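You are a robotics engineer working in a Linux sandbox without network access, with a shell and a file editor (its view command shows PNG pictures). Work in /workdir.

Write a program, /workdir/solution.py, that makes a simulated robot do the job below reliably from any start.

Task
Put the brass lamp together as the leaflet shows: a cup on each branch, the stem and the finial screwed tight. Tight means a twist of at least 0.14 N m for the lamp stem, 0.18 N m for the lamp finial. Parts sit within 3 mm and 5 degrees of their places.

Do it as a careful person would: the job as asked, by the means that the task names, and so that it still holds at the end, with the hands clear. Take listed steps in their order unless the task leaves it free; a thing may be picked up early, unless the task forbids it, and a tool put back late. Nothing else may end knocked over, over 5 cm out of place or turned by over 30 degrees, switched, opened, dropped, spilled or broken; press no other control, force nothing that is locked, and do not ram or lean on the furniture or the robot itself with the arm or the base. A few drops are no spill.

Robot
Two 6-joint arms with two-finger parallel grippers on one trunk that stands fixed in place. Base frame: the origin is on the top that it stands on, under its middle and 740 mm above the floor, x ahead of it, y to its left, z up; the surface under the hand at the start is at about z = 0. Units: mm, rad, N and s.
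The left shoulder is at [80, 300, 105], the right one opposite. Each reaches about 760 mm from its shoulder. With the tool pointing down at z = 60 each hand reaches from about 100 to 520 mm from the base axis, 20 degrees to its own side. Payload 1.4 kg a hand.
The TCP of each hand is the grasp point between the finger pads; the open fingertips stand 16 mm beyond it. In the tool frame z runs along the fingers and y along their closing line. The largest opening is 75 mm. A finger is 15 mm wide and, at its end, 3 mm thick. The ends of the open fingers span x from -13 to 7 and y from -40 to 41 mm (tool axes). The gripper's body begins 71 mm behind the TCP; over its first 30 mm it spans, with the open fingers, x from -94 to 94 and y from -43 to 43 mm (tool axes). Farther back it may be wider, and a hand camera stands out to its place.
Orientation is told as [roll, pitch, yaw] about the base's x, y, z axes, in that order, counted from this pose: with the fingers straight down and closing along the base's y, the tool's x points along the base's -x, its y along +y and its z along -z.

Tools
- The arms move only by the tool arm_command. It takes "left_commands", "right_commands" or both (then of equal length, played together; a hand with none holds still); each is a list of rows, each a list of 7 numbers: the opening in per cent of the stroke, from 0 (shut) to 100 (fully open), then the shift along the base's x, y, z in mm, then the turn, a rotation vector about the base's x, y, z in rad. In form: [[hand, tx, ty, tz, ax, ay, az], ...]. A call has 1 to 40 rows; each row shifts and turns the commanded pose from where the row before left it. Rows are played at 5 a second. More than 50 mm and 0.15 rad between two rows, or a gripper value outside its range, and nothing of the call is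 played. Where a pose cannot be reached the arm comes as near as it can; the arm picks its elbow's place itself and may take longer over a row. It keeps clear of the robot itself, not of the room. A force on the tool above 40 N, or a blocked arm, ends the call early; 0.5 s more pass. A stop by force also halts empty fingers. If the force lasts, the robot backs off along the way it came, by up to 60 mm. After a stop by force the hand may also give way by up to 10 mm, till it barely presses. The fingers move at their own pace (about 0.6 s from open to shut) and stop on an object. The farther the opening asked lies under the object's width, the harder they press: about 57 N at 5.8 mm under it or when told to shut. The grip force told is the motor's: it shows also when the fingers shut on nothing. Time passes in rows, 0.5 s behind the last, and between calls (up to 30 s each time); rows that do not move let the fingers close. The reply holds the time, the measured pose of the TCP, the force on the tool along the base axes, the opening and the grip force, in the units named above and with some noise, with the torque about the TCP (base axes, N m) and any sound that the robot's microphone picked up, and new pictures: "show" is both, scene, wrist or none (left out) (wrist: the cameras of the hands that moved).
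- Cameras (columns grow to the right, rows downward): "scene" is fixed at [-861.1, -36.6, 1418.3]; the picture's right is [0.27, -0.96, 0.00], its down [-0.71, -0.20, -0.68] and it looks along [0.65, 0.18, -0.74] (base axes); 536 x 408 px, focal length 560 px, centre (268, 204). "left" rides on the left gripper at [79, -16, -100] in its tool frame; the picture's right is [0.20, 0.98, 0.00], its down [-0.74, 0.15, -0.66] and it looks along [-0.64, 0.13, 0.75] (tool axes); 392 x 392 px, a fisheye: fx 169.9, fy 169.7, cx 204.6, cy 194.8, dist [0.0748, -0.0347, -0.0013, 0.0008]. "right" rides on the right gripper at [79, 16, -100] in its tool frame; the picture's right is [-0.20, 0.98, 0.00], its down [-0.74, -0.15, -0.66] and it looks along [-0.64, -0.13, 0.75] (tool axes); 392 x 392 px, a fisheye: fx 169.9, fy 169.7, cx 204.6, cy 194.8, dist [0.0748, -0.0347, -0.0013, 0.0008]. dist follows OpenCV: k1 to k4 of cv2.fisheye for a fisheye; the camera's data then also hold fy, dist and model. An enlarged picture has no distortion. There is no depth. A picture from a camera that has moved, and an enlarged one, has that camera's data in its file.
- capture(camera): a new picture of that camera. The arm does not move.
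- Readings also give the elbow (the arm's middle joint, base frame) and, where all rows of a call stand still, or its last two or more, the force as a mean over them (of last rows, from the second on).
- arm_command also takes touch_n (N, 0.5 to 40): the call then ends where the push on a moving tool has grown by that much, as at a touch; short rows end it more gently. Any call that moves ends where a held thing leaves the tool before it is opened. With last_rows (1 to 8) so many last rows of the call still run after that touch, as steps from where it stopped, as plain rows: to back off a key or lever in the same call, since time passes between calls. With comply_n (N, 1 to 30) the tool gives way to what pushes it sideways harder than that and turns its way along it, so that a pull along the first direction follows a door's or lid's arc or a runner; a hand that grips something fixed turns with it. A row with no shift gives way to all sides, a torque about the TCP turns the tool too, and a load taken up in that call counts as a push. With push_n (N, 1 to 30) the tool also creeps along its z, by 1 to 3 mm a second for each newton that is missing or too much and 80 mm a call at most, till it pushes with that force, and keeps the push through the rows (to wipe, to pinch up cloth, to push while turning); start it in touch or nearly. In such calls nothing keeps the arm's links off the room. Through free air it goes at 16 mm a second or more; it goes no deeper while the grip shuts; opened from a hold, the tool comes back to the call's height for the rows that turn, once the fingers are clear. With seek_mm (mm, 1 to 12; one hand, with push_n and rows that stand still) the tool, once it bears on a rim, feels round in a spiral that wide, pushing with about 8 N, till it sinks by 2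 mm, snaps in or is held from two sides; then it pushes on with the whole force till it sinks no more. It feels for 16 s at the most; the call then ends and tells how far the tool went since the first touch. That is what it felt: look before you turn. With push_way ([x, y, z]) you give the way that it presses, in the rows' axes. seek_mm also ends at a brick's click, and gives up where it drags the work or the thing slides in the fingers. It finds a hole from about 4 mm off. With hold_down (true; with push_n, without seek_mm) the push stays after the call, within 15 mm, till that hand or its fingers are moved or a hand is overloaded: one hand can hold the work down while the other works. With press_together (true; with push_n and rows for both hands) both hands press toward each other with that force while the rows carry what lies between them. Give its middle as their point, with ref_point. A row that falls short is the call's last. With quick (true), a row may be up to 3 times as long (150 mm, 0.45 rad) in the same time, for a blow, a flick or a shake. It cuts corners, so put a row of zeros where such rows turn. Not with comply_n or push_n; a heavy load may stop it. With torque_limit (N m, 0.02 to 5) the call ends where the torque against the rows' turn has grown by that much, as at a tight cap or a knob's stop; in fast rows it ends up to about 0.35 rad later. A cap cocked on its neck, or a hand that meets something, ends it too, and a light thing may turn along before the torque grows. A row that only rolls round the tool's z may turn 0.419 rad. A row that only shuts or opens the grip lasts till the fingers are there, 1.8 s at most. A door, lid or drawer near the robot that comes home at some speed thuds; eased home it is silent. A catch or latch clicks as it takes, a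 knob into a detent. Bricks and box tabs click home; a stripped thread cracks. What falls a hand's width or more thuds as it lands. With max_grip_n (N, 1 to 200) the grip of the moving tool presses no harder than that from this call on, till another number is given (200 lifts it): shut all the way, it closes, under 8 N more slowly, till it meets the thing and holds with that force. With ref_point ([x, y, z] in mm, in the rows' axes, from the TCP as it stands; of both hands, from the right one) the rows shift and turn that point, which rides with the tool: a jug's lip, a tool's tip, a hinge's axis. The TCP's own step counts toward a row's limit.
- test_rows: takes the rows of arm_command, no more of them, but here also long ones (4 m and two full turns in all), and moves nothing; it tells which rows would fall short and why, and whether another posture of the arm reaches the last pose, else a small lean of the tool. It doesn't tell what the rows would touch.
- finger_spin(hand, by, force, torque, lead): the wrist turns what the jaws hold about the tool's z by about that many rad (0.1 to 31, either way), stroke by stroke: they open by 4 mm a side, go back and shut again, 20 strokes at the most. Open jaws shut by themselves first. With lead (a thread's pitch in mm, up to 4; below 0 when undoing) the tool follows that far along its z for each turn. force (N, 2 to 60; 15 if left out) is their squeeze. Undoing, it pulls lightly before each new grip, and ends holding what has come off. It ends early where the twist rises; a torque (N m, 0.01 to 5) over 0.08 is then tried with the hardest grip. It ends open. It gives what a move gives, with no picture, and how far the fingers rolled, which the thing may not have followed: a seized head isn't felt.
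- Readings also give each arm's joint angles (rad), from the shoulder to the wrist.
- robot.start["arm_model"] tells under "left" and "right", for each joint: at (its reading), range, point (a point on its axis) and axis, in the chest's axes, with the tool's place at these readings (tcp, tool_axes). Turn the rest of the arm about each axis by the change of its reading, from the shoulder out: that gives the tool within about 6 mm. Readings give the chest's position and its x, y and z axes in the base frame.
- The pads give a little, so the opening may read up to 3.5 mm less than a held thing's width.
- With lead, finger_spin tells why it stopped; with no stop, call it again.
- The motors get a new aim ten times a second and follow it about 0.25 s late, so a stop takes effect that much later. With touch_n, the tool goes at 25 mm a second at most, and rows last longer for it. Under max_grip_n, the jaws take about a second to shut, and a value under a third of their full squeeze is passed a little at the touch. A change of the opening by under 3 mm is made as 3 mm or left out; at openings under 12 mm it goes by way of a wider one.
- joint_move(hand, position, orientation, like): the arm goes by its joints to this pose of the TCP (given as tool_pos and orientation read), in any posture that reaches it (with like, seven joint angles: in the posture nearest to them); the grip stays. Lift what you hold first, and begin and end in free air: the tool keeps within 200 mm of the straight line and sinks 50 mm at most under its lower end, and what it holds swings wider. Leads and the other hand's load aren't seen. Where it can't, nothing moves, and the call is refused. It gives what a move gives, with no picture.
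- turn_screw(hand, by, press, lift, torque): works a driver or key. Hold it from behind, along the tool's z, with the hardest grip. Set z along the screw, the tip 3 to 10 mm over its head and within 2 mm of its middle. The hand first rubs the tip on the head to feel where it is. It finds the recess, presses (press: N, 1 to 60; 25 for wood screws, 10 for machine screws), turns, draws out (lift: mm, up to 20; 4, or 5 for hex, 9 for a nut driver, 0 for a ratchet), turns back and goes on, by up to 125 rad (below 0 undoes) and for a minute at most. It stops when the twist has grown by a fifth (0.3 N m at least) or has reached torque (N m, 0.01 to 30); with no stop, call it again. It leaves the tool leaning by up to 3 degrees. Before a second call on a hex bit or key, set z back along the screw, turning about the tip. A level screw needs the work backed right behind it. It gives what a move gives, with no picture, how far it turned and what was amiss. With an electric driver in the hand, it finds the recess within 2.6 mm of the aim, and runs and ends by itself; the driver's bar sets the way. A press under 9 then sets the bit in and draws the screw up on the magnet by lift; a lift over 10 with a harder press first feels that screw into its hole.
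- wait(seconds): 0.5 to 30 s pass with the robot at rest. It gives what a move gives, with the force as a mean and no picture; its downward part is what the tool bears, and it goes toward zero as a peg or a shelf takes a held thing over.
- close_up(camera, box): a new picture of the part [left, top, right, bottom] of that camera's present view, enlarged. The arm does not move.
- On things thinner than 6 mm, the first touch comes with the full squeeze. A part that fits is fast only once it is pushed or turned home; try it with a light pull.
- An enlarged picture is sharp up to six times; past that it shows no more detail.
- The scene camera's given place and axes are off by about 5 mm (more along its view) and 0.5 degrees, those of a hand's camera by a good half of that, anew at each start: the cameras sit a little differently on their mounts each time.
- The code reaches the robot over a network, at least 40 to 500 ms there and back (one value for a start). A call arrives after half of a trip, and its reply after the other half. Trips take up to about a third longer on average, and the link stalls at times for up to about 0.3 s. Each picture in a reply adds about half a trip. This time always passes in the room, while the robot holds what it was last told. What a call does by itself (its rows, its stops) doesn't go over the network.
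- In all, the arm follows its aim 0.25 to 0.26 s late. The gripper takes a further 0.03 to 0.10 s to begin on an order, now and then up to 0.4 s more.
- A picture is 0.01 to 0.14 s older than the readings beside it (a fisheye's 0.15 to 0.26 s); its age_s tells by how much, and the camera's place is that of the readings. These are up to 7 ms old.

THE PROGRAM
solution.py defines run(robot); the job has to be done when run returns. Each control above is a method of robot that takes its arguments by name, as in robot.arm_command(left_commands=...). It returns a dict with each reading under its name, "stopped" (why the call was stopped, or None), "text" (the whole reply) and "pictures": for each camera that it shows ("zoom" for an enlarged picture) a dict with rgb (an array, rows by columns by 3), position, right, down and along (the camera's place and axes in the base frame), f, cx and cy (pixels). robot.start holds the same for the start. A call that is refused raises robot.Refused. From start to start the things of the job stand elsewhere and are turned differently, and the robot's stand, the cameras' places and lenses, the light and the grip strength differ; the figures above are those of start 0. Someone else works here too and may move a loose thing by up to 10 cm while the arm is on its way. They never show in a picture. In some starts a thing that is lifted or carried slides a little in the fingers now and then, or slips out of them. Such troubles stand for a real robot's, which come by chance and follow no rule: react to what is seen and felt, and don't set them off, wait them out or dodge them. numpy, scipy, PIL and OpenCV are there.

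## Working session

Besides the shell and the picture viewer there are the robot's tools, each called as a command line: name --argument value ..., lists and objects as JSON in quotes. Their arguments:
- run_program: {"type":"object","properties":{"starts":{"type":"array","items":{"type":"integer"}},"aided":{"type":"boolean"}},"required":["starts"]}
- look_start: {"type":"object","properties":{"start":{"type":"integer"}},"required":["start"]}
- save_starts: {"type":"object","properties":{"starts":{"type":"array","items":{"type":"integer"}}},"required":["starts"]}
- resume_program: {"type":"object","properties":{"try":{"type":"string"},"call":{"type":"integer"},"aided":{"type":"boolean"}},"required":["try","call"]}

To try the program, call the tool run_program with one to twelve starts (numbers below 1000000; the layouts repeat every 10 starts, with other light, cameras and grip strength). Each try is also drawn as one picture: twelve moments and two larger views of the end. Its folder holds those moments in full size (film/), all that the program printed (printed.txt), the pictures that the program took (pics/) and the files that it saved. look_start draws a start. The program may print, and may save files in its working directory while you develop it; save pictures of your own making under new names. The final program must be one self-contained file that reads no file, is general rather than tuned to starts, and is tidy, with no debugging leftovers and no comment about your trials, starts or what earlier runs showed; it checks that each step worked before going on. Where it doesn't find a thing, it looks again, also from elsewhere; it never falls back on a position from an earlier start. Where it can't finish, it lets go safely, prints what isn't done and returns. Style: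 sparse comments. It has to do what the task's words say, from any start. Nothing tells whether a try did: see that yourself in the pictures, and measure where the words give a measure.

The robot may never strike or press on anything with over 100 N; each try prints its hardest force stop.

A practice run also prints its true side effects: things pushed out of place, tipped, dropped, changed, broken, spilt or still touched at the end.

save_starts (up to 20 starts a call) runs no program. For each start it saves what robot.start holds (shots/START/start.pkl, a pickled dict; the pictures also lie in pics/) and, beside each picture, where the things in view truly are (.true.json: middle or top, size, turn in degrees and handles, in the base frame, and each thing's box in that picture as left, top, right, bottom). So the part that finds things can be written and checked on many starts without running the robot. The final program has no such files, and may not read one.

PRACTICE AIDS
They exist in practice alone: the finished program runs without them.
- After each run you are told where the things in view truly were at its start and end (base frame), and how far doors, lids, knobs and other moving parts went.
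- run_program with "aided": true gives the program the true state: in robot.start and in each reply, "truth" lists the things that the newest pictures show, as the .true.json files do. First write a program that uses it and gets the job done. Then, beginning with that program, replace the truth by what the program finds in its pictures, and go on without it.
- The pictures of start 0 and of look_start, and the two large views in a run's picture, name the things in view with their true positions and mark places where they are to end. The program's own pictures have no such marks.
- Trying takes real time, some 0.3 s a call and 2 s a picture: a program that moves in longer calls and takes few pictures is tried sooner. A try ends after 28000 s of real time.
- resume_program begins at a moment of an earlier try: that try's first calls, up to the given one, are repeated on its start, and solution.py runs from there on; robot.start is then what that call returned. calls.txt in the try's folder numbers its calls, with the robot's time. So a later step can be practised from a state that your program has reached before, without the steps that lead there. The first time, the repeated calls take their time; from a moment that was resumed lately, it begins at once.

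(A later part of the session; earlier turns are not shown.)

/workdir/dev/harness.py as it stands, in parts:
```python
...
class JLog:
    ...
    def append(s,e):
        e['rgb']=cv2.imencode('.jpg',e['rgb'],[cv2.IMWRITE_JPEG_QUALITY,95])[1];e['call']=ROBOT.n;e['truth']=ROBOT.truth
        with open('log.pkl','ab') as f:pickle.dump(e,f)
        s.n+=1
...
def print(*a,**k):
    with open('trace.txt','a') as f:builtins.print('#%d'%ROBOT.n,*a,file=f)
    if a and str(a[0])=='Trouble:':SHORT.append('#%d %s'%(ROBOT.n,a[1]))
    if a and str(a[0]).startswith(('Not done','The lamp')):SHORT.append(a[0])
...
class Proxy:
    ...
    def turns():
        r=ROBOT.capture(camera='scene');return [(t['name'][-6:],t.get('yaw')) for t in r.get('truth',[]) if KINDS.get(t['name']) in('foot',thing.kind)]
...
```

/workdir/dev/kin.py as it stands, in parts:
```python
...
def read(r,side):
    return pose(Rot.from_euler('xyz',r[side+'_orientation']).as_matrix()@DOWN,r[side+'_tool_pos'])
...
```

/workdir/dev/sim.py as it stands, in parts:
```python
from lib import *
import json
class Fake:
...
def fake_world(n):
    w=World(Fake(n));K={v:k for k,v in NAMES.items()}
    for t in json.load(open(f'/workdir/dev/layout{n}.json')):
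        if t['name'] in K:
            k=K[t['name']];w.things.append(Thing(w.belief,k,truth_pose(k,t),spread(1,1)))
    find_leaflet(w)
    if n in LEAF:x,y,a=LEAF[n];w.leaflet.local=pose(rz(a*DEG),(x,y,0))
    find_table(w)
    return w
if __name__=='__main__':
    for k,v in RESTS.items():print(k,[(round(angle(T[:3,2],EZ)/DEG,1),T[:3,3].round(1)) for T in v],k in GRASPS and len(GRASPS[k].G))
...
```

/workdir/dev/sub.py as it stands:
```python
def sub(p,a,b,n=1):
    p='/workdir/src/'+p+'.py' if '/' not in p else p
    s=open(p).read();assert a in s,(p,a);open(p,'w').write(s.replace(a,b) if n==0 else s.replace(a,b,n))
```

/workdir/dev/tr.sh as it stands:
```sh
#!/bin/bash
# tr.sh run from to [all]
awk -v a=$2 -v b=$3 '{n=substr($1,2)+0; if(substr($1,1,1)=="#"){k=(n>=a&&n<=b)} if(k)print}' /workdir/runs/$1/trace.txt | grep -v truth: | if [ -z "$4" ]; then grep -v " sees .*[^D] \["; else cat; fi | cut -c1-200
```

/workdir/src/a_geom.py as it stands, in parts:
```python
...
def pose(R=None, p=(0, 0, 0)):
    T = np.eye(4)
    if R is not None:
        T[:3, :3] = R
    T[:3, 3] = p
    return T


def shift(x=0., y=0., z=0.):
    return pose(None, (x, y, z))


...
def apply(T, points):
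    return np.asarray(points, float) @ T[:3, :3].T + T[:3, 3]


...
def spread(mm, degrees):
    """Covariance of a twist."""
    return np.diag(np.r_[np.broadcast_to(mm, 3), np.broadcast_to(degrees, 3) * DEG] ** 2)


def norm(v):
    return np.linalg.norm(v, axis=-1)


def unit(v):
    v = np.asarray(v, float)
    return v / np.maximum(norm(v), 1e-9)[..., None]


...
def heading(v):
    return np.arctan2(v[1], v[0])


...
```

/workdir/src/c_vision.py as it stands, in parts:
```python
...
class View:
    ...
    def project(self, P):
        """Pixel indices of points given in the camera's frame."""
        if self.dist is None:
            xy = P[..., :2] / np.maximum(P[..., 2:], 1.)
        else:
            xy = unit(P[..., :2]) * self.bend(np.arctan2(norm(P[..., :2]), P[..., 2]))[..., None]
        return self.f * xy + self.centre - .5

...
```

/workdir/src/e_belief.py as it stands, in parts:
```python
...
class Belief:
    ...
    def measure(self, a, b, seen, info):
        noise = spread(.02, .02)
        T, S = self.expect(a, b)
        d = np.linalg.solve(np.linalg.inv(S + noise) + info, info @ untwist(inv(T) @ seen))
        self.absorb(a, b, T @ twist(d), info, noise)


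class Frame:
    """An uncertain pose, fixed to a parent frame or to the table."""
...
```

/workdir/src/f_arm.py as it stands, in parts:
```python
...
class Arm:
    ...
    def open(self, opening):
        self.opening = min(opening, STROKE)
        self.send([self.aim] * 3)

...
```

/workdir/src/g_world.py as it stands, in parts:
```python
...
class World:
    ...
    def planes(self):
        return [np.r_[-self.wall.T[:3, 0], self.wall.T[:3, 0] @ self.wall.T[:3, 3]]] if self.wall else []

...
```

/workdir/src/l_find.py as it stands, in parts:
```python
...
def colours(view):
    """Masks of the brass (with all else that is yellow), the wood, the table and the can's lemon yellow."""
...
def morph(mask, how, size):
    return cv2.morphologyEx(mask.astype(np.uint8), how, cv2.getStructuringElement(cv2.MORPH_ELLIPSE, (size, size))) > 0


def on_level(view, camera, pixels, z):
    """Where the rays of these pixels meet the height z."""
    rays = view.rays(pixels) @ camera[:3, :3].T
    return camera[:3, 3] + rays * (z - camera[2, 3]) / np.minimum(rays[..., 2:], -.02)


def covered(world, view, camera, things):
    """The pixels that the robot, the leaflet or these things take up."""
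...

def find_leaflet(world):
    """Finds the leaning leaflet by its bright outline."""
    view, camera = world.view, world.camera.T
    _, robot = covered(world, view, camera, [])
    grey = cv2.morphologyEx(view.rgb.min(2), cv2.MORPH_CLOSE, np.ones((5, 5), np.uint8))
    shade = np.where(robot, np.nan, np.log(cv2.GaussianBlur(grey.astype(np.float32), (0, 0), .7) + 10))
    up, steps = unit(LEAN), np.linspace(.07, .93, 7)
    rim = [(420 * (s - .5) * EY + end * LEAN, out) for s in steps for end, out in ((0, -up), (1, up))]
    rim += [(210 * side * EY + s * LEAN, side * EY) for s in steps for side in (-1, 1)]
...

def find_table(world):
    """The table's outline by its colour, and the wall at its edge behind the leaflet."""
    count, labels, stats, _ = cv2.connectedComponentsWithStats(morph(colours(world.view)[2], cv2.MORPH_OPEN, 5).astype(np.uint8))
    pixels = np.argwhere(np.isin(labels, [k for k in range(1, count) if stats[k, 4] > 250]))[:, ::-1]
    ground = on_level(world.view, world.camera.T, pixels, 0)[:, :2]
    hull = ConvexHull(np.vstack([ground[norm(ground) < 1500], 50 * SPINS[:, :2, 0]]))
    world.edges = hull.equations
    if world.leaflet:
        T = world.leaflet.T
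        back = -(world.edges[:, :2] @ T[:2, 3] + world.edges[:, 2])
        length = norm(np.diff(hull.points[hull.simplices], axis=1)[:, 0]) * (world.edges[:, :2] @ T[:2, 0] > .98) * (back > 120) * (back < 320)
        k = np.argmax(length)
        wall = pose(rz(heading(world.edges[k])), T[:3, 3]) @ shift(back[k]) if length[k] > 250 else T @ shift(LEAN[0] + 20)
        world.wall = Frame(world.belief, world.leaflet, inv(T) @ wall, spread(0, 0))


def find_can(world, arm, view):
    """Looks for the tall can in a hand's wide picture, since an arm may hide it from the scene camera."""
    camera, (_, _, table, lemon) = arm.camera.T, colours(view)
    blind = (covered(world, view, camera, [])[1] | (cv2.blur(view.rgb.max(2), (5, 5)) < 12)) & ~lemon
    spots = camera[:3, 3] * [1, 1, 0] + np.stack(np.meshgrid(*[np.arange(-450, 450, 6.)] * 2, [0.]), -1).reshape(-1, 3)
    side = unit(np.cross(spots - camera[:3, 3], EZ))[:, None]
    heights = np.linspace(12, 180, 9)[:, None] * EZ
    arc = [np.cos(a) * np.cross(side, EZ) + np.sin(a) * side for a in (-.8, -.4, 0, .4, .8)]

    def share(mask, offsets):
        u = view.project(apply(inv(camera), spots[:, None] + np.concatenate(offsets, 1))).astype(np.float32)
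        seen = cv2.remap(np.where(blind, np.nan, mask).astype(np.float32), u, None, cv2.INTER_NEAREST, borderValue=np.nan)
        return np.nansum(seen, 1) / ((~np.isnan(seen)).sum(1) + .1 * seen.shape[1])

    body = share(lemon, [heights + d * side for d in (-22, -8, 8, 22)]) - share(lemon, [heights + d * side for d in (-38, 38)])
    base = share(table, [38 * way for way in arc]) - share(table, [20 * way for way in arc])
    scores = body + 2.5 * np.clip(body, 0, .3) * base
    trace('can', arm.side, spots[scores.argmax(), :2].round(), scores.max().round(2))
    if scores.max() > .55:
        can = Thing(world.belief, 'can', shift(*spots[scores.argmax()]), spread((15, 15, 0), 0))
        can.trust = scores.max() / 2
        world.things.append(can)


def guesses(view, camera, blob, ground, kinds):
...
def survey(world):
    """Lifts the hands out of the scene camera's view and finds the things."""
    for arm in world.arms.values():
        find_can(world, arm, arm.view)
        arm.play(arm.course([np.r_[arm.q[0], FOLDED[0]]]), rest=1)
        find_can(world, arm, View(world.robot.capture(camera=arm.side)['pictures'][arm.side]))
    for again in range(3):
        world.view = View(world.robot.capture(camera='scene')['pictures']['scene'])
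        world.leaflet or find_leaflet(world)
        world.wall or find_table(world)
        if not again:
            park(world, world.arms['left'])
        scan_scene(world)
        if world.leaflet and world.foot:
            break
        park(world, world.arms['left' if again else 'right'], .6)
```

```bash
cd /workdir/dev; ./tr.sh 031_start57 0 162 all | sed -e 's/(the readings are from after the stop); the commanded pose is now the measured one//' | grep -v "scene sees .*[^D] \[" | cut -c1-150 | head -70
```

```text
#0 can left [332. 198.] 0.1
#2 can left [305. 176.] 0.33
#2 can right [ 192. -479.] 1.1
#4 can right [ 183. -463.] 1.25
#5 leaflet [ 550.5 -154.    73.8] 0.24260126182011194
#11  [0] identify 502.0 397.0 0.0 rack0 0.87(q0.56 s1.04) rack0 0.55(q0.31 s1.01)
#12  [2] identify 340.0 160.0 62.0 foot0 1.02(q0.71 s1.01) foot0 1.01(q0.71 s0.99) foot0 0.72(q0.49 s0.92)
#13  [4] identify 297.0 -61.0 -1.0 dish0 1.06(q0.73 s1.11) dish1 0.92(q0.75 s1.11)
#14  [6] identify 212.0 237.0 21.0 branch0 1.03(q0.75 s0.94) branch2p 0.48(q0.47 s0.82) branch2 0.40(q0.32 s0.82)
#15  [8] identify 292.0 271.0 22.0 cup0 1.13(q0.79 s1.12) cup2 0.57(q0.43 s1.05) cup2 0.56(q0.42 s1.05)
#16  [10] identify 120.0 174.0 21.0 cup0 1.11(q0.78 s1.11) cup2 0.47(q0.34 s1.00) cup2 0.47(q0.34 s1.00)
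#17  [12] identify 592.0 313.0 11.0 stem1 0.88(q0.66 s0.75) finial1 0.47(q0.37 s0.67) spacer1 0.41(q0.39 s0.74)
#18  [14] identify 568.0 195.0 19.0 branch0 0.99(q0.71 s0.93)
#19  [16] identify 713.0 255.0 18.0 branch0 1.01(q0.74 s0.89)
#20  [18] identify 484.0 139.0 11.0 spacer0 -0.54(q0.00 s0.69) spacer0 -0.54(q0.00 s0.69) finial1 -0.59(q0.00 s0.52)
#21  [19] identify 601.0 440.0 18.0 branch0 0.45(q0.41 s0.26) branch0 0.45(q0.41 s0.26) branch0p 0.42(q0.44 s0.26)
#23  [20] identify 105.0 -60.0 22.0 cup0 1.12(q0.78 s1.10) cup2 0.47(q0.34 s0.99) cup2 0.45(q0.32 s1.03)
#26  [22] identify 309.0 -224.0 12.0 bowl0 1.05(q0.70 s1.17) bowl1 0.78(q0.60 s1.13)
#28 Trouble: the hand camera does not see the foot
#30 Trouble: the hand camera does not see the foot
#32 Trouble: the hand camera does not see the foot
#34 Trouble: the hand camera does not see the foot
#41  [24] identify 484.0 139.0 11.0 spacer0 -0.55(q0.00 s0.68) spacer0 -0.55(q0.00 s0.68) finial1 -0.59(q0.00 s0.53)
#42  [25] identify
#50  [26] identify 446.0 209.0 5.0 finial1 0.92(q0.74 s0.58) finial1 0.91(q0.74 s0.55) finial1 0.90(q0.74 s0.54)
#50  [27] right sees finial q0.74 n202 s0.5  [0.7 0.8 0.6] [-0.2  1.1  0.4]
#51  [28] identify
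#52  [29] identify
#56  [30] identify 160.0 16.0 22.0 cup0 1.10(q0.80 s1.01) dish0 0.38(q0.23 s0.78) dish0 0.35(q0.21 s0.78)
#56  [31] right sees cup q0.80 n240 s1.2  [ 0.1 -0.1  3. ] [0.  0.  0.1]
#57  [32] identify 376.0 102.0 12.0 finial1 0.30(q0.23 s0.31) finial1 0.30(q0.20 s0.34) finial1 0.29(q0.20 s0.37)
#63  [33] identify 484.0 139.0 11.0 spacer0 -0.55(q0.00 s0.68) spacer0 -0.55(q0.00 s0.68) finial1 -0.59(q0.00 s0.53)
#64  [34] identify 604.0 442.0 17.0 branch0 0.53(q0.44 s0.28) branch0 0.47(q0.41 s0.28) branch0p 0.42(q0.44 s0.28)
#80  [35] identify 484.0 139.0 11.0 spacer0 -0.55(q0.00 s0.68) spacer0 -0.55(q0.00 s0.68) finial1 -0.59(q0.00 s0.53)
#81  [36] identify 599.0 440.0 19.0 branch0 0.47(q0.41 s0.25) branch0 0.42(q0.39 s0.25) branch0p 0.41(q0.44 s0.25)
#89  [37] identify
#93  [38] identify 296.0 -85.0 29.0 finial0 0.31(q0.24 s0.31) finial0 0.29(q0.22 s0.31) finial0p 0.25(q0.26 s0.31)
#94  [39] identify
#96    stopped: stopped in row 7 (right hand): the arm was blocked (forearm on something outside); the commanded pose is now the measured one
#98    stopped: stopped in row 2 (right hand): the arm was blocked; the commanded pose is now the measured one
#108  [40] identify 340.0 -234.0 20.0 spacer1 0.41(q0.41 s0.26) spacer1 0.35(q0.38 s0.26) spacer1 0.34(q0.37 s0.26)
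#110    stopped: stopped in row 6 (right hand): the force on the tool passed its limit at 40 N 
#112    stopped: stopped in row 7 (right hand): the force on the tool passed its limit at 40 N 
#114    stopped: stopped in row 5 (right hand): the force on the tool passed its limit at 49 N 
#121 --- checkpoint 121 t=151 cpu=30
#121 Trouble: the hand camera does not see the foot
#123 --- checkpoint 123 t=178 cpu=54
#123 Trouble: the hand camera does not see the foot
#125 --- checkpoint 125 t=200 cpu=73
#125 Trouble: the hand camera does not see the foot
#127 --- checkpoint 127 t=223 cpu=93
#127 Trouble: the hand camera does not see the foot
#129 --- checkpoint 129 t=247 cpu=114
#129 Trouble: the hand camera does not see the foot
#131 --- checkpoint 131 t=271 cpu=135
#131 Trouble: the hand camera does not see the foot
#133 --- checkpoint 133 t=297 cpu=158
#133 Trouble: the hand camera does not see the foot
#135 --- checkpoint 135 t=322 cpu=180
#135 Trouble: the hand camera does not see the foot
#137 --- checkpoint 137 t=347 cpu=202
#137 Trouble: the hand camera does not see the foot
#139 --- checkpoint 139 t=371 cpu=223
#139 Trouble: the hand camera does not see the foot
#141 --- checkpoint 141 t=395 cpu=244
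#141 scores [[-30, -30, -30, -30, -30], [-30, -30, -30, -30, -30], [-30, -30, -30, -30, -30]]
#141 Trouble: the hand camera does not see the foot
#143 --- checkpoint 143 t=410 cpu=257
#143 scores [[-30, -30, -30, -30, -30], [-30, -30, -30, -30, -30], [-30, -30, -30, -30, -30]]
#143 Trouble: the hand camera does not see the foot
```

```bash
cd /workdir/dev; for s in 54 58; do grep -h -E "probe|stroke.*stopped" ../runs/031_start$s/trace.txt | sed -e 's/stopped in row/row/' -e 's/: the torque grew by the amount asked//' -e "s/[(),']//g" | cut -c1-130; done; grep -h " can " ../runs/031_start5*/trace.txt | grep right | cut -c1-60
```

```text
#688 stroke 105 row 22 left hand; the commanded pose is now the measured one 0.0 [ 0.08  0.01 -0.11] 27.6 [ 0.88 -0.11  0.  ]
#695 stroke 1 row 3 left hand; the commanded pose is now the measured one -0.15 [-0.06 -0.14 -0.23] 28.1 [ 0.84 -0.18  0.  ]
#702 probe stem [p foot -135.0 p stem -145.0]
#704 probe 0 -0.3 [-0.21 -0.16 -0.08] [-2.19  3.14  0.02] None [p foot -135.0 p stem -145.0]
#706 probe 3 1.9 [ 0.06 -0.01  0.18] [ 0.06 -3.25  3.8 ] None [p foot -135.0 p stem -147.0]
#708 probe 6 4.7 [0.1  0.09 0.32] [ 0.49 -3.69  2.95] None [p foot -135.0 p stem -148.0]
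#710 probe 9 7.8 [0.03 0.01 0.28] [-0.49 -2.6   3.33] None [p foot -135.0 p stem -148.0]
#712 probe 12 10.9 [ 0.   -0.03  0.15] [-0.65 -1.61  1.95] None [p foot -135.0 p stem -148.0]
#714 probe 15 14.4 [-0.1  -0.06 -0.03] [-1.19 -1.64  3.48] None [p foot -135.0 p stem -148.0]
#716 probe 18 17.0 [0.18 0.03 0.31] [-1.02 -2.06  1.47] None [p foot -135.0 p stem -148.0]
#718 probe 21 19.6 [0.29 0.12 0.43] [ 0.66 -3.74  2.34] None [p foot -135.0 p stem -148.0]
#1082 stroke 4 row 3 left hand; the commanded pose is now the measured one 0.06 [ 0.01  0.01 -0.11] 25.0 [ 0.39 -0.02  0.  ]
#1089 stroke 1 row 3 left hand; the commanded pose is now the measured one 0.06 [ 0.01  0.03 -0.15] 24.8 [0.37 0.02 0.  ]
#1096 probe finial [p foot -135.0 finial 66.0]
#1098 probe 0 -0.1 [0.1  0.2  0.02] [ 2.36 -2.27  2.92] None [p foot -135.0 finial 66.0]
#1100 probe 3 2.5 [0.07 0.01 0.08] [ 2.77 -3.38  1.39] None [p foot -135.0 finial 65.0]
#1102 probe 6 5.0 [0.06 0.04 0.14] [ 3.01 -2.86  0.92] None [p foot -135.0 finial 63.0]
#1104 probe 9 8.0 [ 0.03 -0.13  0.15] [ 1.34 -0.95  0.27] None [p foot -135.0 finial 61.0]
#1106 probe 12 10.9 [0.   0.05 0.2 ] [ 2.7  -3.3   1.37] None [p foot -135.0 finial 59.0]
#1108 probe 15 14.1 [ 0.09 -0.08  0.17] [ 4.33 -3.5   0.01] None [p foot -135.0 finial 56.0]
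#1110 probe 18 16.6 [ 0.04 -0.02  0.19] [ 4.37 -3.12  0.26] None [p foot -135.0 finial 55.0]
#1112 probe 21 19.7 [-0.04 -0.2   0.26] [ 3.73 -2.31  0.  ] None [p foot -135.0 finial 55.0]
#1114 probe 24 22.8 [ 0.04 -0.05  0.18] [ 5.92 -3.63  0.11] None [p foot -135.0 finial 54.0]
#562 stroke 35 row 8 left hand; the commanded pose is now the measured one 0.02 [-0.1  -0.22 -0.24] 27.8 [ 0.75 -0.13  0.  ]
#569 stroke 6 row 4 left hand; the commanded pose is now the measured one 0.19 [-0.07 -0.12 -0.22] 28.1 [ 0.71 -0.26  0.  ]
#575 probe stem [p foot 137.0 p stem 164.0]
#577 probe 0 -0.0 [-0.11  0.02  0.03] [-0.32  0.88  0.26] None [p foot 137.0 p stem 164.0]
#579 probe 3 1.8 [0.04 0.23 0.45] [ 1.81 -3.28  2.11] None [p foot 137.0 p stem 164.0]
#949 stroke 29 row 8 left hand; the commanded pose is now the measured one 0.03 [-0.09  0.06 -0.14] 25.6 [ 0.75 -0.31  0.01]
#957 stroke 3 row 3 left hand; the commanded pose is now the measured one 0.01 [-0.12  0.04 -0.1 ] 25.4 [0.47 0.01 0.01]
#964 probe finial [p foot 137.0 finial 49.0]
#966 probe 0 -0.5 [-0.19 -0.07 -0.03] [-0.36  2.73 -0.15] None [p foot 137.0 finial 49.0]
#968 probe 3 2.2 [ 0.03 -0.02  0.1 ] [ 0.43 -2.34  0.4 ] None [p foot 137.0 finial 47.0]
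#970 probe 6 5.3 [0.04 0.01 0.12] [-0.25 -2.88  1.22] None [p foot 137.0 finial 46.0]
#972 probe 9 8.1 [-0.03 -0.02  0.1 ] [ 0.   -2.15  0.58] None [p foot 137.0 finial 46.0]
#974 probe 12 10.9 [-0.02 -0.02  0.14] [ 0.28 -2.06  0.46] None [p foot 137.0 finial 46.0]
#976 probe 15 14.1 [-0.01  0.02  0.06] [-0.91 -1.57  1.18] None [p foot 137.0 finial 45.0]
#978 probe 18 16.8 [ 0.04 -0.05  0.06] [ 0.34 -1.7   1.08] None [p foot 137.0 finial 45.0]
#980 probe 21 20.1 [ 0.03 -0.01  0.15] [ 1.03 -2.65  0.86] None [p foot 137.0 finial 42.0]
#982 probe 24 22.9 [ 0.01 -0.11  0.17] [-0.09 -2.09 -0.65] None [p foot 137.0 finial 40.0]
#2 can right [ 211. -480.] 1.03
#4 can right [ 207. -486.] 1.24
#2 can right [ 271. -474.] 1.23
#4 can right [ 263. -470.] 1.26
#2 can right [ 275. -443.] 0.74
#4 can right [ 270. -464.] 1.24
#2 can right [ 192. -479.] 1.1
#4 can right [ 183. -463.] 1.25
#2 can right [ 209. -413.] 1.14
#4 can right [ 209. -412.] 1.31
#2 can right [ 211. -480.] 1.17
#4 can right [ 208. -481.] 1.3
```

```bash
cd /workdir/dev; grep -h -c -i crack ../runs/031_start5*/trace.txt; ls ../runs/031_start57/pics | head -12; grep -h "leaflet" ../runs/028_start4*/trace.txt ../runs/031_start5*/trace.txt; python - <<'EOF'
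import cv2,glob
f=sorted(glob.glob('/workdir/runs/031_start57/pics/*scene*.png'));print(f[:3])
cv2.imwrite('/workdir/view/a.png',cv2.hconcat([cv2.imread(x) for x in f[:2]]))
EOF
```

```text
0
0
0
0
0
0
000_left.json
000_left.png
000_right.json
000_right.png
000_scene.json
000_scene.png
002_left.json
002_left.png
005_right.json
005_right.png
006_scene.json
006_scene.png
#3 leaflet [486.5  33.5 -44.4] 0.46774492400033135
#3 leaflet [472.5  60.5 -44.2] 0.3739897121701921
#3 leaflet [574.  41. -48.] 0.5405700513294766
#3 leaflet [548.    9.  -45.6] 0.42330377374376565
#3 leaflet [571.5 -16.  -45.8] 0.4160177196775164
#3 leaflet [543.5  88.   -1.4] 0.31040422780173166
#5 leaflet [447.5  24.5 -46.2] 0.4142854813167027
#5 leaflet [546.5   5.  -45.6] 0.5255181516919817
#5 leaflet [607.   31.5 -42.8] 0.30816243035452706
#5 leaflet [ 550.5 -154.    73.8] 0.24260126182011194
#5 leaflet [472.5  89.  -46.2] 0.5024007320404053
#5 leaflet [502.5  25.  -45. ] 0.45116369928632455
['/workdir/runs/031_start57/pics/000_scene.png', '/workdir/runs/031_start57/pics/006_scene.png', '/workdir/runs/031_start57/pics/032_scene.png']
```

View /workdir/view/a.png

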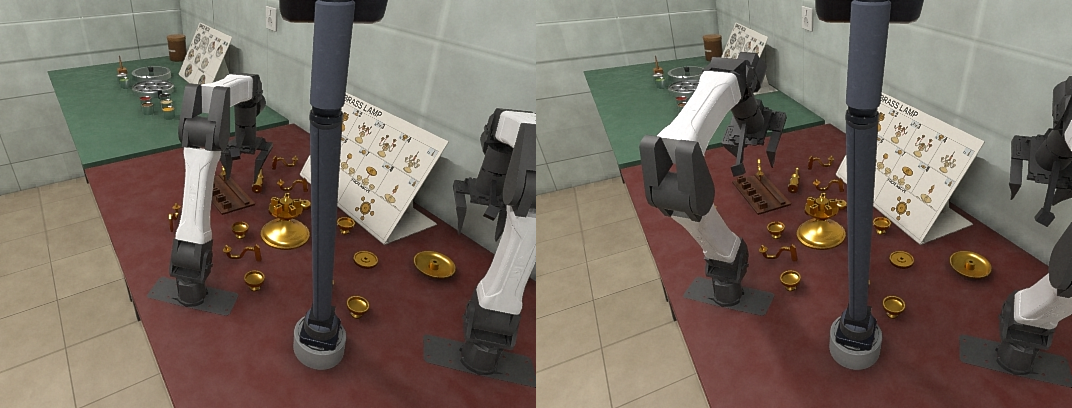

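save_starts --starts '[57,54,60,61,62,63,64,65,66,67,68,69,70,71,72,73,74,75,76,77]'

```text
shots/57: start.pkl, pics/000_scene.true.json, pics/000_right.true.json, pics/000_left.true.json
shots/54: start.pkl, pics/000_scene.true.json, pics/000_right.true.json, pics/000_left.true.json
shots/60: start.pkl, pics/000_scene.true.json, pics/000_right.true.json, pics/000_left.true.json
shots/61: start.pkl, pics/000_scene.true.json, pics/000_right.true.json, pics/000_left.true.json
shots/62: start.pkl, pics/000_scene.true.json, pics/000_right.true.json, pics/000_left.true.json
shots/63: start.pkl, pics/000_scene.true.json, pics/000_right.true.json, pics/000_left.true.json
shots/64: start.pkl, pics/000_scene.true.json, pics/000_right.true.json, pics/000_left.true.json
shots/65: start.pkl, pics/000_scene.true.json, pics/000_right.true.json, pics/000_left.true.json
shots/66: start.pkl, pics/000_scene.true.json, pics/000_right.true.json, pics/000_left.true.json
shots/67: start.pkl, pics/000_scene.true.json, pics/000_right.true.json, pics/000_left.true.json
shots/68: start.pkl, pics/000_scene.true.json, pics/000_right.true.json, pics/000_left.true.json
shots/69: start.pkl, pics/000_scene.true.json, pics/000_right.true.json, pics/000_left.true.json
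shots/70: start.pkl, pics/000_scene.true.json, pics/000_right.true.json, pics/000_left.true.json
shots/71: start.pkl, pics/000_scene.true.json, pics/000_right.true.json, pics/000_left.true.json
shots/72: start.pkl, pics/000_scene.true.json, pics/000_right.true.json, pics/000_left.true.json
shots/73: start.pkl, pics/000_scene.true.json, pics/000_right.true.json, pics/000_left.true.json
shots/74: start.pkl, pics/000_scene.true.json, pics/000_right.true.json, pics/000_left.true.json
shots/75: start.pkl, pics/000_scene.true.json, pics/000_right.true.json, pics/000_left.true.json
shots/76: start.pkl, pics/000_scene.true.json, pics/000_right.true.json, pics/000_left.true.json
shots/77: start.pkl, pics/000_scene.true.json, pics/000_right.true.json, pics/000_left.true.json
```

save_starts --starts '[78,79,80,81,82,83,84,85,86,87,88,89,90,91,92,93,94,95,96,97]'

```text
shots/78: start.pkl, pics/000_scene.true.json, pics/000_right.true.json, pics/000_left.true.json
shots/79: start.pkl, pics/000_scene.true.json, pics/000_right.true.json, pics/000_left.true.json
shots/80: start.pkl, pics/000_scene.true.json, pics/000_right.true.json, pics/000_left.true.json
shots/81: start.pkl, pics/000_scene.true.json, pics/000_right.true.json, pics/000_left.true.json
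shots/82: start.pkl, pics/000_scene.true.json, pics/000_right.true.json, pics/000_left.true.json
shots/83: start.pkl, pics/000_scene.true.json, pics/000_right.true.json, pics/000_left.true.json
shots/84: start.pkl, pics/000_scene.true.json, pics/000_right.true.json, pics/000_left.true.json
shots/85: start.pkl, pics/000_scene.true.json, pics/000_right.true.json, pics/000_left.true.json
shots/86: start.pkl, pics/000_scene.true.json, pics/000_right.true.json, pics/000_left.true.json
shots/87: start.pkl, pics/000_scene.true.json, pics/000_right.true.json, pics/000_left.true.json
shots/88: start.pkl, pics/000_scene.true.json, pics/000_right.true.json, pics/000_left.true.json
shots/89: start.pkl, pics/000_scene.true.json, pics/000_right.true.json, pics/000_left.true.json
shots/90: start.pkl, pics/000_scene.true.json, pics/000_right.true.json, pics/000_left.true.json
shots/91: start.pkl, pics/000_scene.true.json, pics/000_right.true.json, pics/000_left.true.json
shots/92: start.pkl, pics/000_scene.true.json, pics/000_right.true.json, pics/000_left.true.json
shots/93: start.pkl, pics/000_scene.true.json, pics/000_right.true.json, pics/000_left.true.json
shots/94: start.pkl, pics/000_scene.true.json, pics/000_right.true.json, pics/000_left.true.json
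shots/95: start.pkl, pics/000_scene.true.json, pics/000_right.true.json, pics/000_left.true.json
shots/96: start.pkl, pics/000_scene.true.json, pics/000_right.true.json, pics/000_left.true.json
shots/97: start.pkl, pics/000_scene.true.json, pics/000_right.true.json, pics/000_left.true.json
```

```bash
cd /workdir/dev; python - <<'EOF'
s=open('/workdir/src/l_find.py').read()
a=s.index('def find_leaflet');b=s.index('def find_can(')
s=s[:a]+'''def find_table(world):
    """The table's outline by its colour."""
    count, labels, stats, _ = cv2.connectedComponentsWithStats(morph(colours(world.view)[2], cv2.MORPH_OPEN, 5).astype(np.uint8))
    pixels = np.argwhere(np.isin(labels, [k for k in range(1, count) if stats[k, 4] > 250]))[:, ::-1]
    ground = on_level(world.view, world.camera.T, pixels, 0)[:, :2]
    hull = ConvexHull(np.vstack([ground[norm(ground) < 1500], 50 * SPINS[:, :2, 0]]))
    world.edges = hull.equations
    return hull


def find_leaflet(world, table):
    """Finds the leaflet, which leans near the table's back edge, by its bright outline and its print; then the wall."""
    view, camera = world.view, world.camera.T
    darkest = view.rgb.min(2).astype(np.float32)
    paper = cv2.morphologyEx(darkest, cv2.MORPH_CLOSE, np.ones((5, 5), np.uint8))
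    robot = covered(world, view, camera, [])[1]
    ink = (darkest < .8 * paper) & (paper > .7 * np.percentile(paper, 97)) & ~robot
    maps = np.dstack([np.log(cv2.GaussianBlur(paper, (0, 0), .7) + 10), np.minimum(cv2.GaussianBlur(ink * np.float32(12), (0, 0), 5), 1)])
    maps[robot] = np.nan
    up, steps = unit(LEAN), np.linspace(.07, .93, 7)
    rim = [(420 * (s - .5) * EY + end * LEAN, out) for s in steps for end, out in ((0, -up), (1, up))]
    rim += [(210 * side * EY + s * LEAN, side * EY) for s in steps for side in (-1, 1)]
    rim, out = np.array(rim).transpose(1, 0, 2)
    most = np.where(out[:, 2] < 0, 1., .4)
    best = np.array([500., 0, 0])
    for spans, step, turn, band in (((18, 26, 18), 20, 5, 20), ((5, 5, 4), 8, 2, 10), ((4, 4, 4), 2.5, .6, 5)):
        grid = best + np.stack(np.meshgrid(*[np.arange(-n, n + 1) for n in spans]), -1).reshape(-1, 3) * [step, step, turn * DEG]
        scores = np.zeros(len(grid))
        for a in np.unique(grid[:, 2]):
            which, way = grid[:, 2] == a, rz(a)[:2, 0]
            points = np.array([rim - band * out, rim + band * out, .6 * rim + .2 * LEAN]) @ rz(a).T + grid[which, None, None] * [1, 1, 0]
            u = view.project(apply(inv(camera), points)).reshape(which.sum(), -1, 2).astype(np.float32)
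            seen = cv2.remap(maps, u, None, cv2.INTER_NEAREST, borderValue=(np.nan, np.nan)).reshape(-1, 3, len(rim), 2)
            outline = np.nan_to_num(np.clip(seen[:, 0, :, 0] - seen[:, 1, :, 0], -most, most), nan=.04).mean(1)
            behind = (table.points[table.vertices] @ way).max() - grid[which, :2] @ way
            scores[which] = outline + .5 * np.nan_to_num(seen[:, 2, :, 1] - .6, nan=.1).mean(1) - np.maximum(behind - 330, 0) / 300
        best = grid[np.argmax(scores)]
    trace('leaflet', best / [1, 1, DEG], scores.max())
    if scores.max() < .2:
        return
    T = pose(rz(best[2]), best * [1, 1, 0])
    world.leaflet = Frame(world.belief, None, T, spread((30, 30, .1), (.1, .1, 3)))
    world.belief.measure(world.camera, world.leaflet, inv(camera) @ T, np.linalg.inv(spread((3, 3, 50), (5, 5, 1))))
    back = -(world.edges[:, :2] @ T[:2, 3] + world.edges[:, 2])
    length = norm(np.diff(table.points[table.simplices], axis=1)[:, 0]) * (world.edges[:, :2] @ T[:2, 0] > .98) * (back > 120) * (back < 320)
    k = np.argmax(length)
    wall = pose(rz(heading(world.edges[k])), T[:3, 3]) @ shift(back[k]) if length[k] > 250 else T @ shift(LEAN[0] + 20)
    world.wall = Frame(world.belief, world.leaflet, inv(T) @ wall, spread(0, 0))


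'''+s[b:]
s=s.replace("""        world.leaflet or find_leaflet(world)
        world.wall or find_table(world)
""","""        if not world.leaflet:
            find_leaflet(world, find_table(world))
""")
open('/workdir/src/l_find.py','w').write(s)
s=open('sim.py').read()
s=s.replace("    find_leaflet(w)\n","    find_leaflet(w,find_table(w))\n").replace("    find_table(w)\n","")
open('sim.py','w').write(s)
EOF
cat > leaf.py <<'EOF'
exec(open("lib.py").read());exec(open("sim.py").read().split("if __name__")[0].replace("from lib import *",""))
import glob,os
R={}
def trace(what,*a):R[n]=[*a[0],a[1]]
for n in sorted(int(os.path.basename(d)) for d in glob.glob('/workdir/shots/*')):
    w=World(Fake(n));find_leaflet(w,find_table(w))
    R[n]+=[heading(w.wall.T[:3,0])/DEG,-w.planes[0][3]*-1] if w.wall else [0,0]
for k in range(10):
    print(k,*['%d:(%.0f,%.0f,%.0f|%.2f|%.0f %.0f)'%(n,*R[n]) for n in R if n%10==k])
EOF
OMP_NUM_THREADS=1 python leaf.py
```

```text
0 0:(470,16,-45|0.54|-45 548) 10:(487,8,-45|0.66|-46 557) 60:(458,8,-45|0.34|-44 540) 70:(494,15,-45|0.51|-44 559) 80:(467,13,-46|0.49|-54 427) 90:(502,0,-49|0.33|-45 572)
1 1:(455,96,-45|0.52|-45 470) 11:(479,108,-53|0.42|-44 499) 61:(490,74,-44|0.56|-44 468) 71:(469,62,-45|0.53|-45 508) 81:(487,59,-46|0.45|-45 517) 91:(454,62,-44|0.58|-44 503)
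2 2:(570,8,-48|0.62|-44 622) 12:(584,-15,-49|0.57|-56 511) 62:(574,49,-49|0.52|-46 579) 72:(568,30,-50|0.45|-45 596) 82:(606,26,-47|0.46|-45 625) 92:(580,42,-49|0.61|-44 598)
3 3:(555,30,-46|0.72|-46 586) 13:(547,31,-46|0.60|-45 581) 63:(588,13,-44|0.53|-45 627) 73:(558,16,-46|0.52|-46 600) 83:(562,-7,-45|0.72|-45 628) 93:(562,10,-45|0.36|-44 612)
4 4:(602,37,-42|0.59|-48 558) 14:(590,50,-44|0.52|-44 562) 54:(614,38,-44|0.35|-46 613) 64:(578,44,-43|0.43|-44 601) 74:(582,38,-44|0.65|-45 599) 84:(590,22,-44|0.52|-47 577) 94:(592,46,-44|0.47|-46 589)
5 5:(572,1,-45|0.41|-45 623) 15:(554,21,-45|0.49|-45 593) 65:(577,30,-44|0.63|-45 601) 75:(570,34,-46|0.57|-46 588) 85:(578,16,-45|0.54|-45 567) 95:(568,20,-44|0.64|-45 603)
6 6:(550,102,-1|0.50|-0 758) 16:(535,78,-1|0.40|0 743) 66:(535,86,-1|0.57|1 736) 76:(550,118,-1|0.56|0 754) 86:(552,74,-1|0.55|1 762) 96:(552,90,-1|0.46|1 761)
7 7:(520,44,-48|0.30|-45 551) 17:(504,37,-45|0.41|-45 545) 57:(520,38,-50|0.36|-44 548) 67:(507,62,-46|0.68|-45 531) 77:(518,40,-45|0.42|-44 563) 87:(531,55,-49|0.42|-44 548) 97:(522,50,-48|0.42|-45 552)
8 8:(474,90,-44|0.43|-45 488) 18:(488,78,-46|0.50|-47 500) 68:(466,90,-45|0.52|-45 437) 78:(484,66,-46|0.50|-46 459) 88:(466,85,-45|0.54|-45 486)
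9 9:(498,30,-46|0.57|-45 543) 19:(514,30,-46|0.67|-46 554) 69:(475,20,-44|0.50|-43 539) 79:(514,19,-46|0.54|-45 559) 89:(486,8,-46|0.52|-45 553)
```

```bash
cd /workdir/dev; PYTHONPATH=. python - <<'EOF'
from sub import sub
sub('l_find','''    """The table's outline by its colour."""''','''    """Finds the table's outline by its colour; returns points all over its top."""''')
sub('l_find',"""    hull = ConvexHull(np.vstack([ground[norm(ground) < 1500], 50 * SPINS[:, :2, 0]]))
    world.edges = hull.equations
    return hull
""","""    ground = np.vstack([np.unique(np.round(ground[norm(ground) < 1500] / 8), axis=0) * 8, 50 * SPINS[:, :2, 0]])
    world.edges = ConvexHull(ground).equations
    return ground
""")
sub('l_find',"(table.points[table.vertices] @ way).max()","(table @ way).max()")
s=open('/workdir/src/l_find.py').read()
a=s.index('    back = -(world.edges[:, :2] @ T[:2, 3]');b=s.index('    world.wall = Frame(')
s=s[:a]+'''    turns = best[2] + np.arange(-10, 10, .5) * DEG
    along = [table @ np.c_[rz(a)[:2, :2], -rz(a)[:2, :2]] for a in turns]
    k = np.argmax([(d > d.max(0) - 20).sum() for d in along])
    wall = pose(rz(turns[k])) @ shift(max(along[k][:, 0].max(), best[:2] @ rz(turns[k])[:2, 0] + LEAN[0] + 20))
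'''+s[b:]
open('/workdir/src/l_find.py','w').write(s)
EOF
cat >> leaf.py <<'EOF'
if len(sys.argv)>1:
    ims=[]
    for n in map(int,sys.argv[1:]):
        w=World(Fake(n));find_leaflet(w,find_table(w));im=w.view.rgb.copy()
        u=w.view.project(apply(inv(w.camera.T)@w.leaflet.T,[-210*EY,210*EY,210*EY+LEAN,LEAN-210*EY]))
        cv2.polylines(im,[u.round().astype(np.int32)],True,(0,255,255),1)
        u2=w.view.project(apply(inv(w.camera.T)@w.wall.T,[-500*EY,900*EY]));cv2.polylines(im,[u2.round().astype(np.int32)],False,(0,255,0),1)
        c=np.clip(u.mean(0).astype(int),[130,130],[536-130,408-130]);ims.append(cv2.resize(im[c[1]-130:c[1]+130,c[0]-130:c[0]+130],None,fx=1.3,fy=1.3))
    cv2.imwrite('/workdir/view/a.png',np.vstack([np.hstack(ims[:4]),np.hstack(ims[4:8])])[...,::-1])
EOF
sed -i '2s/.*/import glob,os,sys/' leaf.py; OMP_NUM_THREADS=1 python leaf.py 11 90 57 60 54 7 12 93 | sed -E 's/\([-0-9,]*\|[0-9.]*\|/(/g'
```

```text
0 0:(-45 548) 10:(-46 559) 60:(-46 543) 70:(-45 560) 80:(-46 535) 90:(-45 576)
1 1:(-45 475) 11:(-45 504) 61:(-45 517) 71:(-45 511) 81:(-46 520) 91:(-44 507)
2 2:(-45 622) 12:(-45 641) 62:(-45 591) 72:(-45 600) 82:(-45 630) 92:(-45 598)
3 3:(-45 596) 13:(-45 586) 63:(-45 636) 73:(-45 608) 83:(-45 631) 93:(-45 611)
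4 4:(-45 608) 14:(-45 604) 54:(-45 621) 64:(-44 604) 74:(-45 600) 84:(-45 608) 94:(-45 604)
5 5:(-45 628) 15:(-45 597) 65:(-45 601) 75:(-46 592) 85:(-45 623) 95:(-44 606)
6 6:(-0 761) 16:(0 745) 66:(1 741) 76:(0 760) 86:(0 766) 96:(0 768)
7 7:(-46 554) 17:(-45 549) 57:(-45 549) 67:(-45 533) 77:(-45 566) 87:(-44 550) 97:(-45 555)
8 8:(-45 493) 18:(-45 520) 68:(-45 492) 78:(-46 510) 88:(-45 494)
9 9:(-45 548) 19:(-45 564) 69:(-44 545) 79:(-45 561) 89:(-45 555)
```

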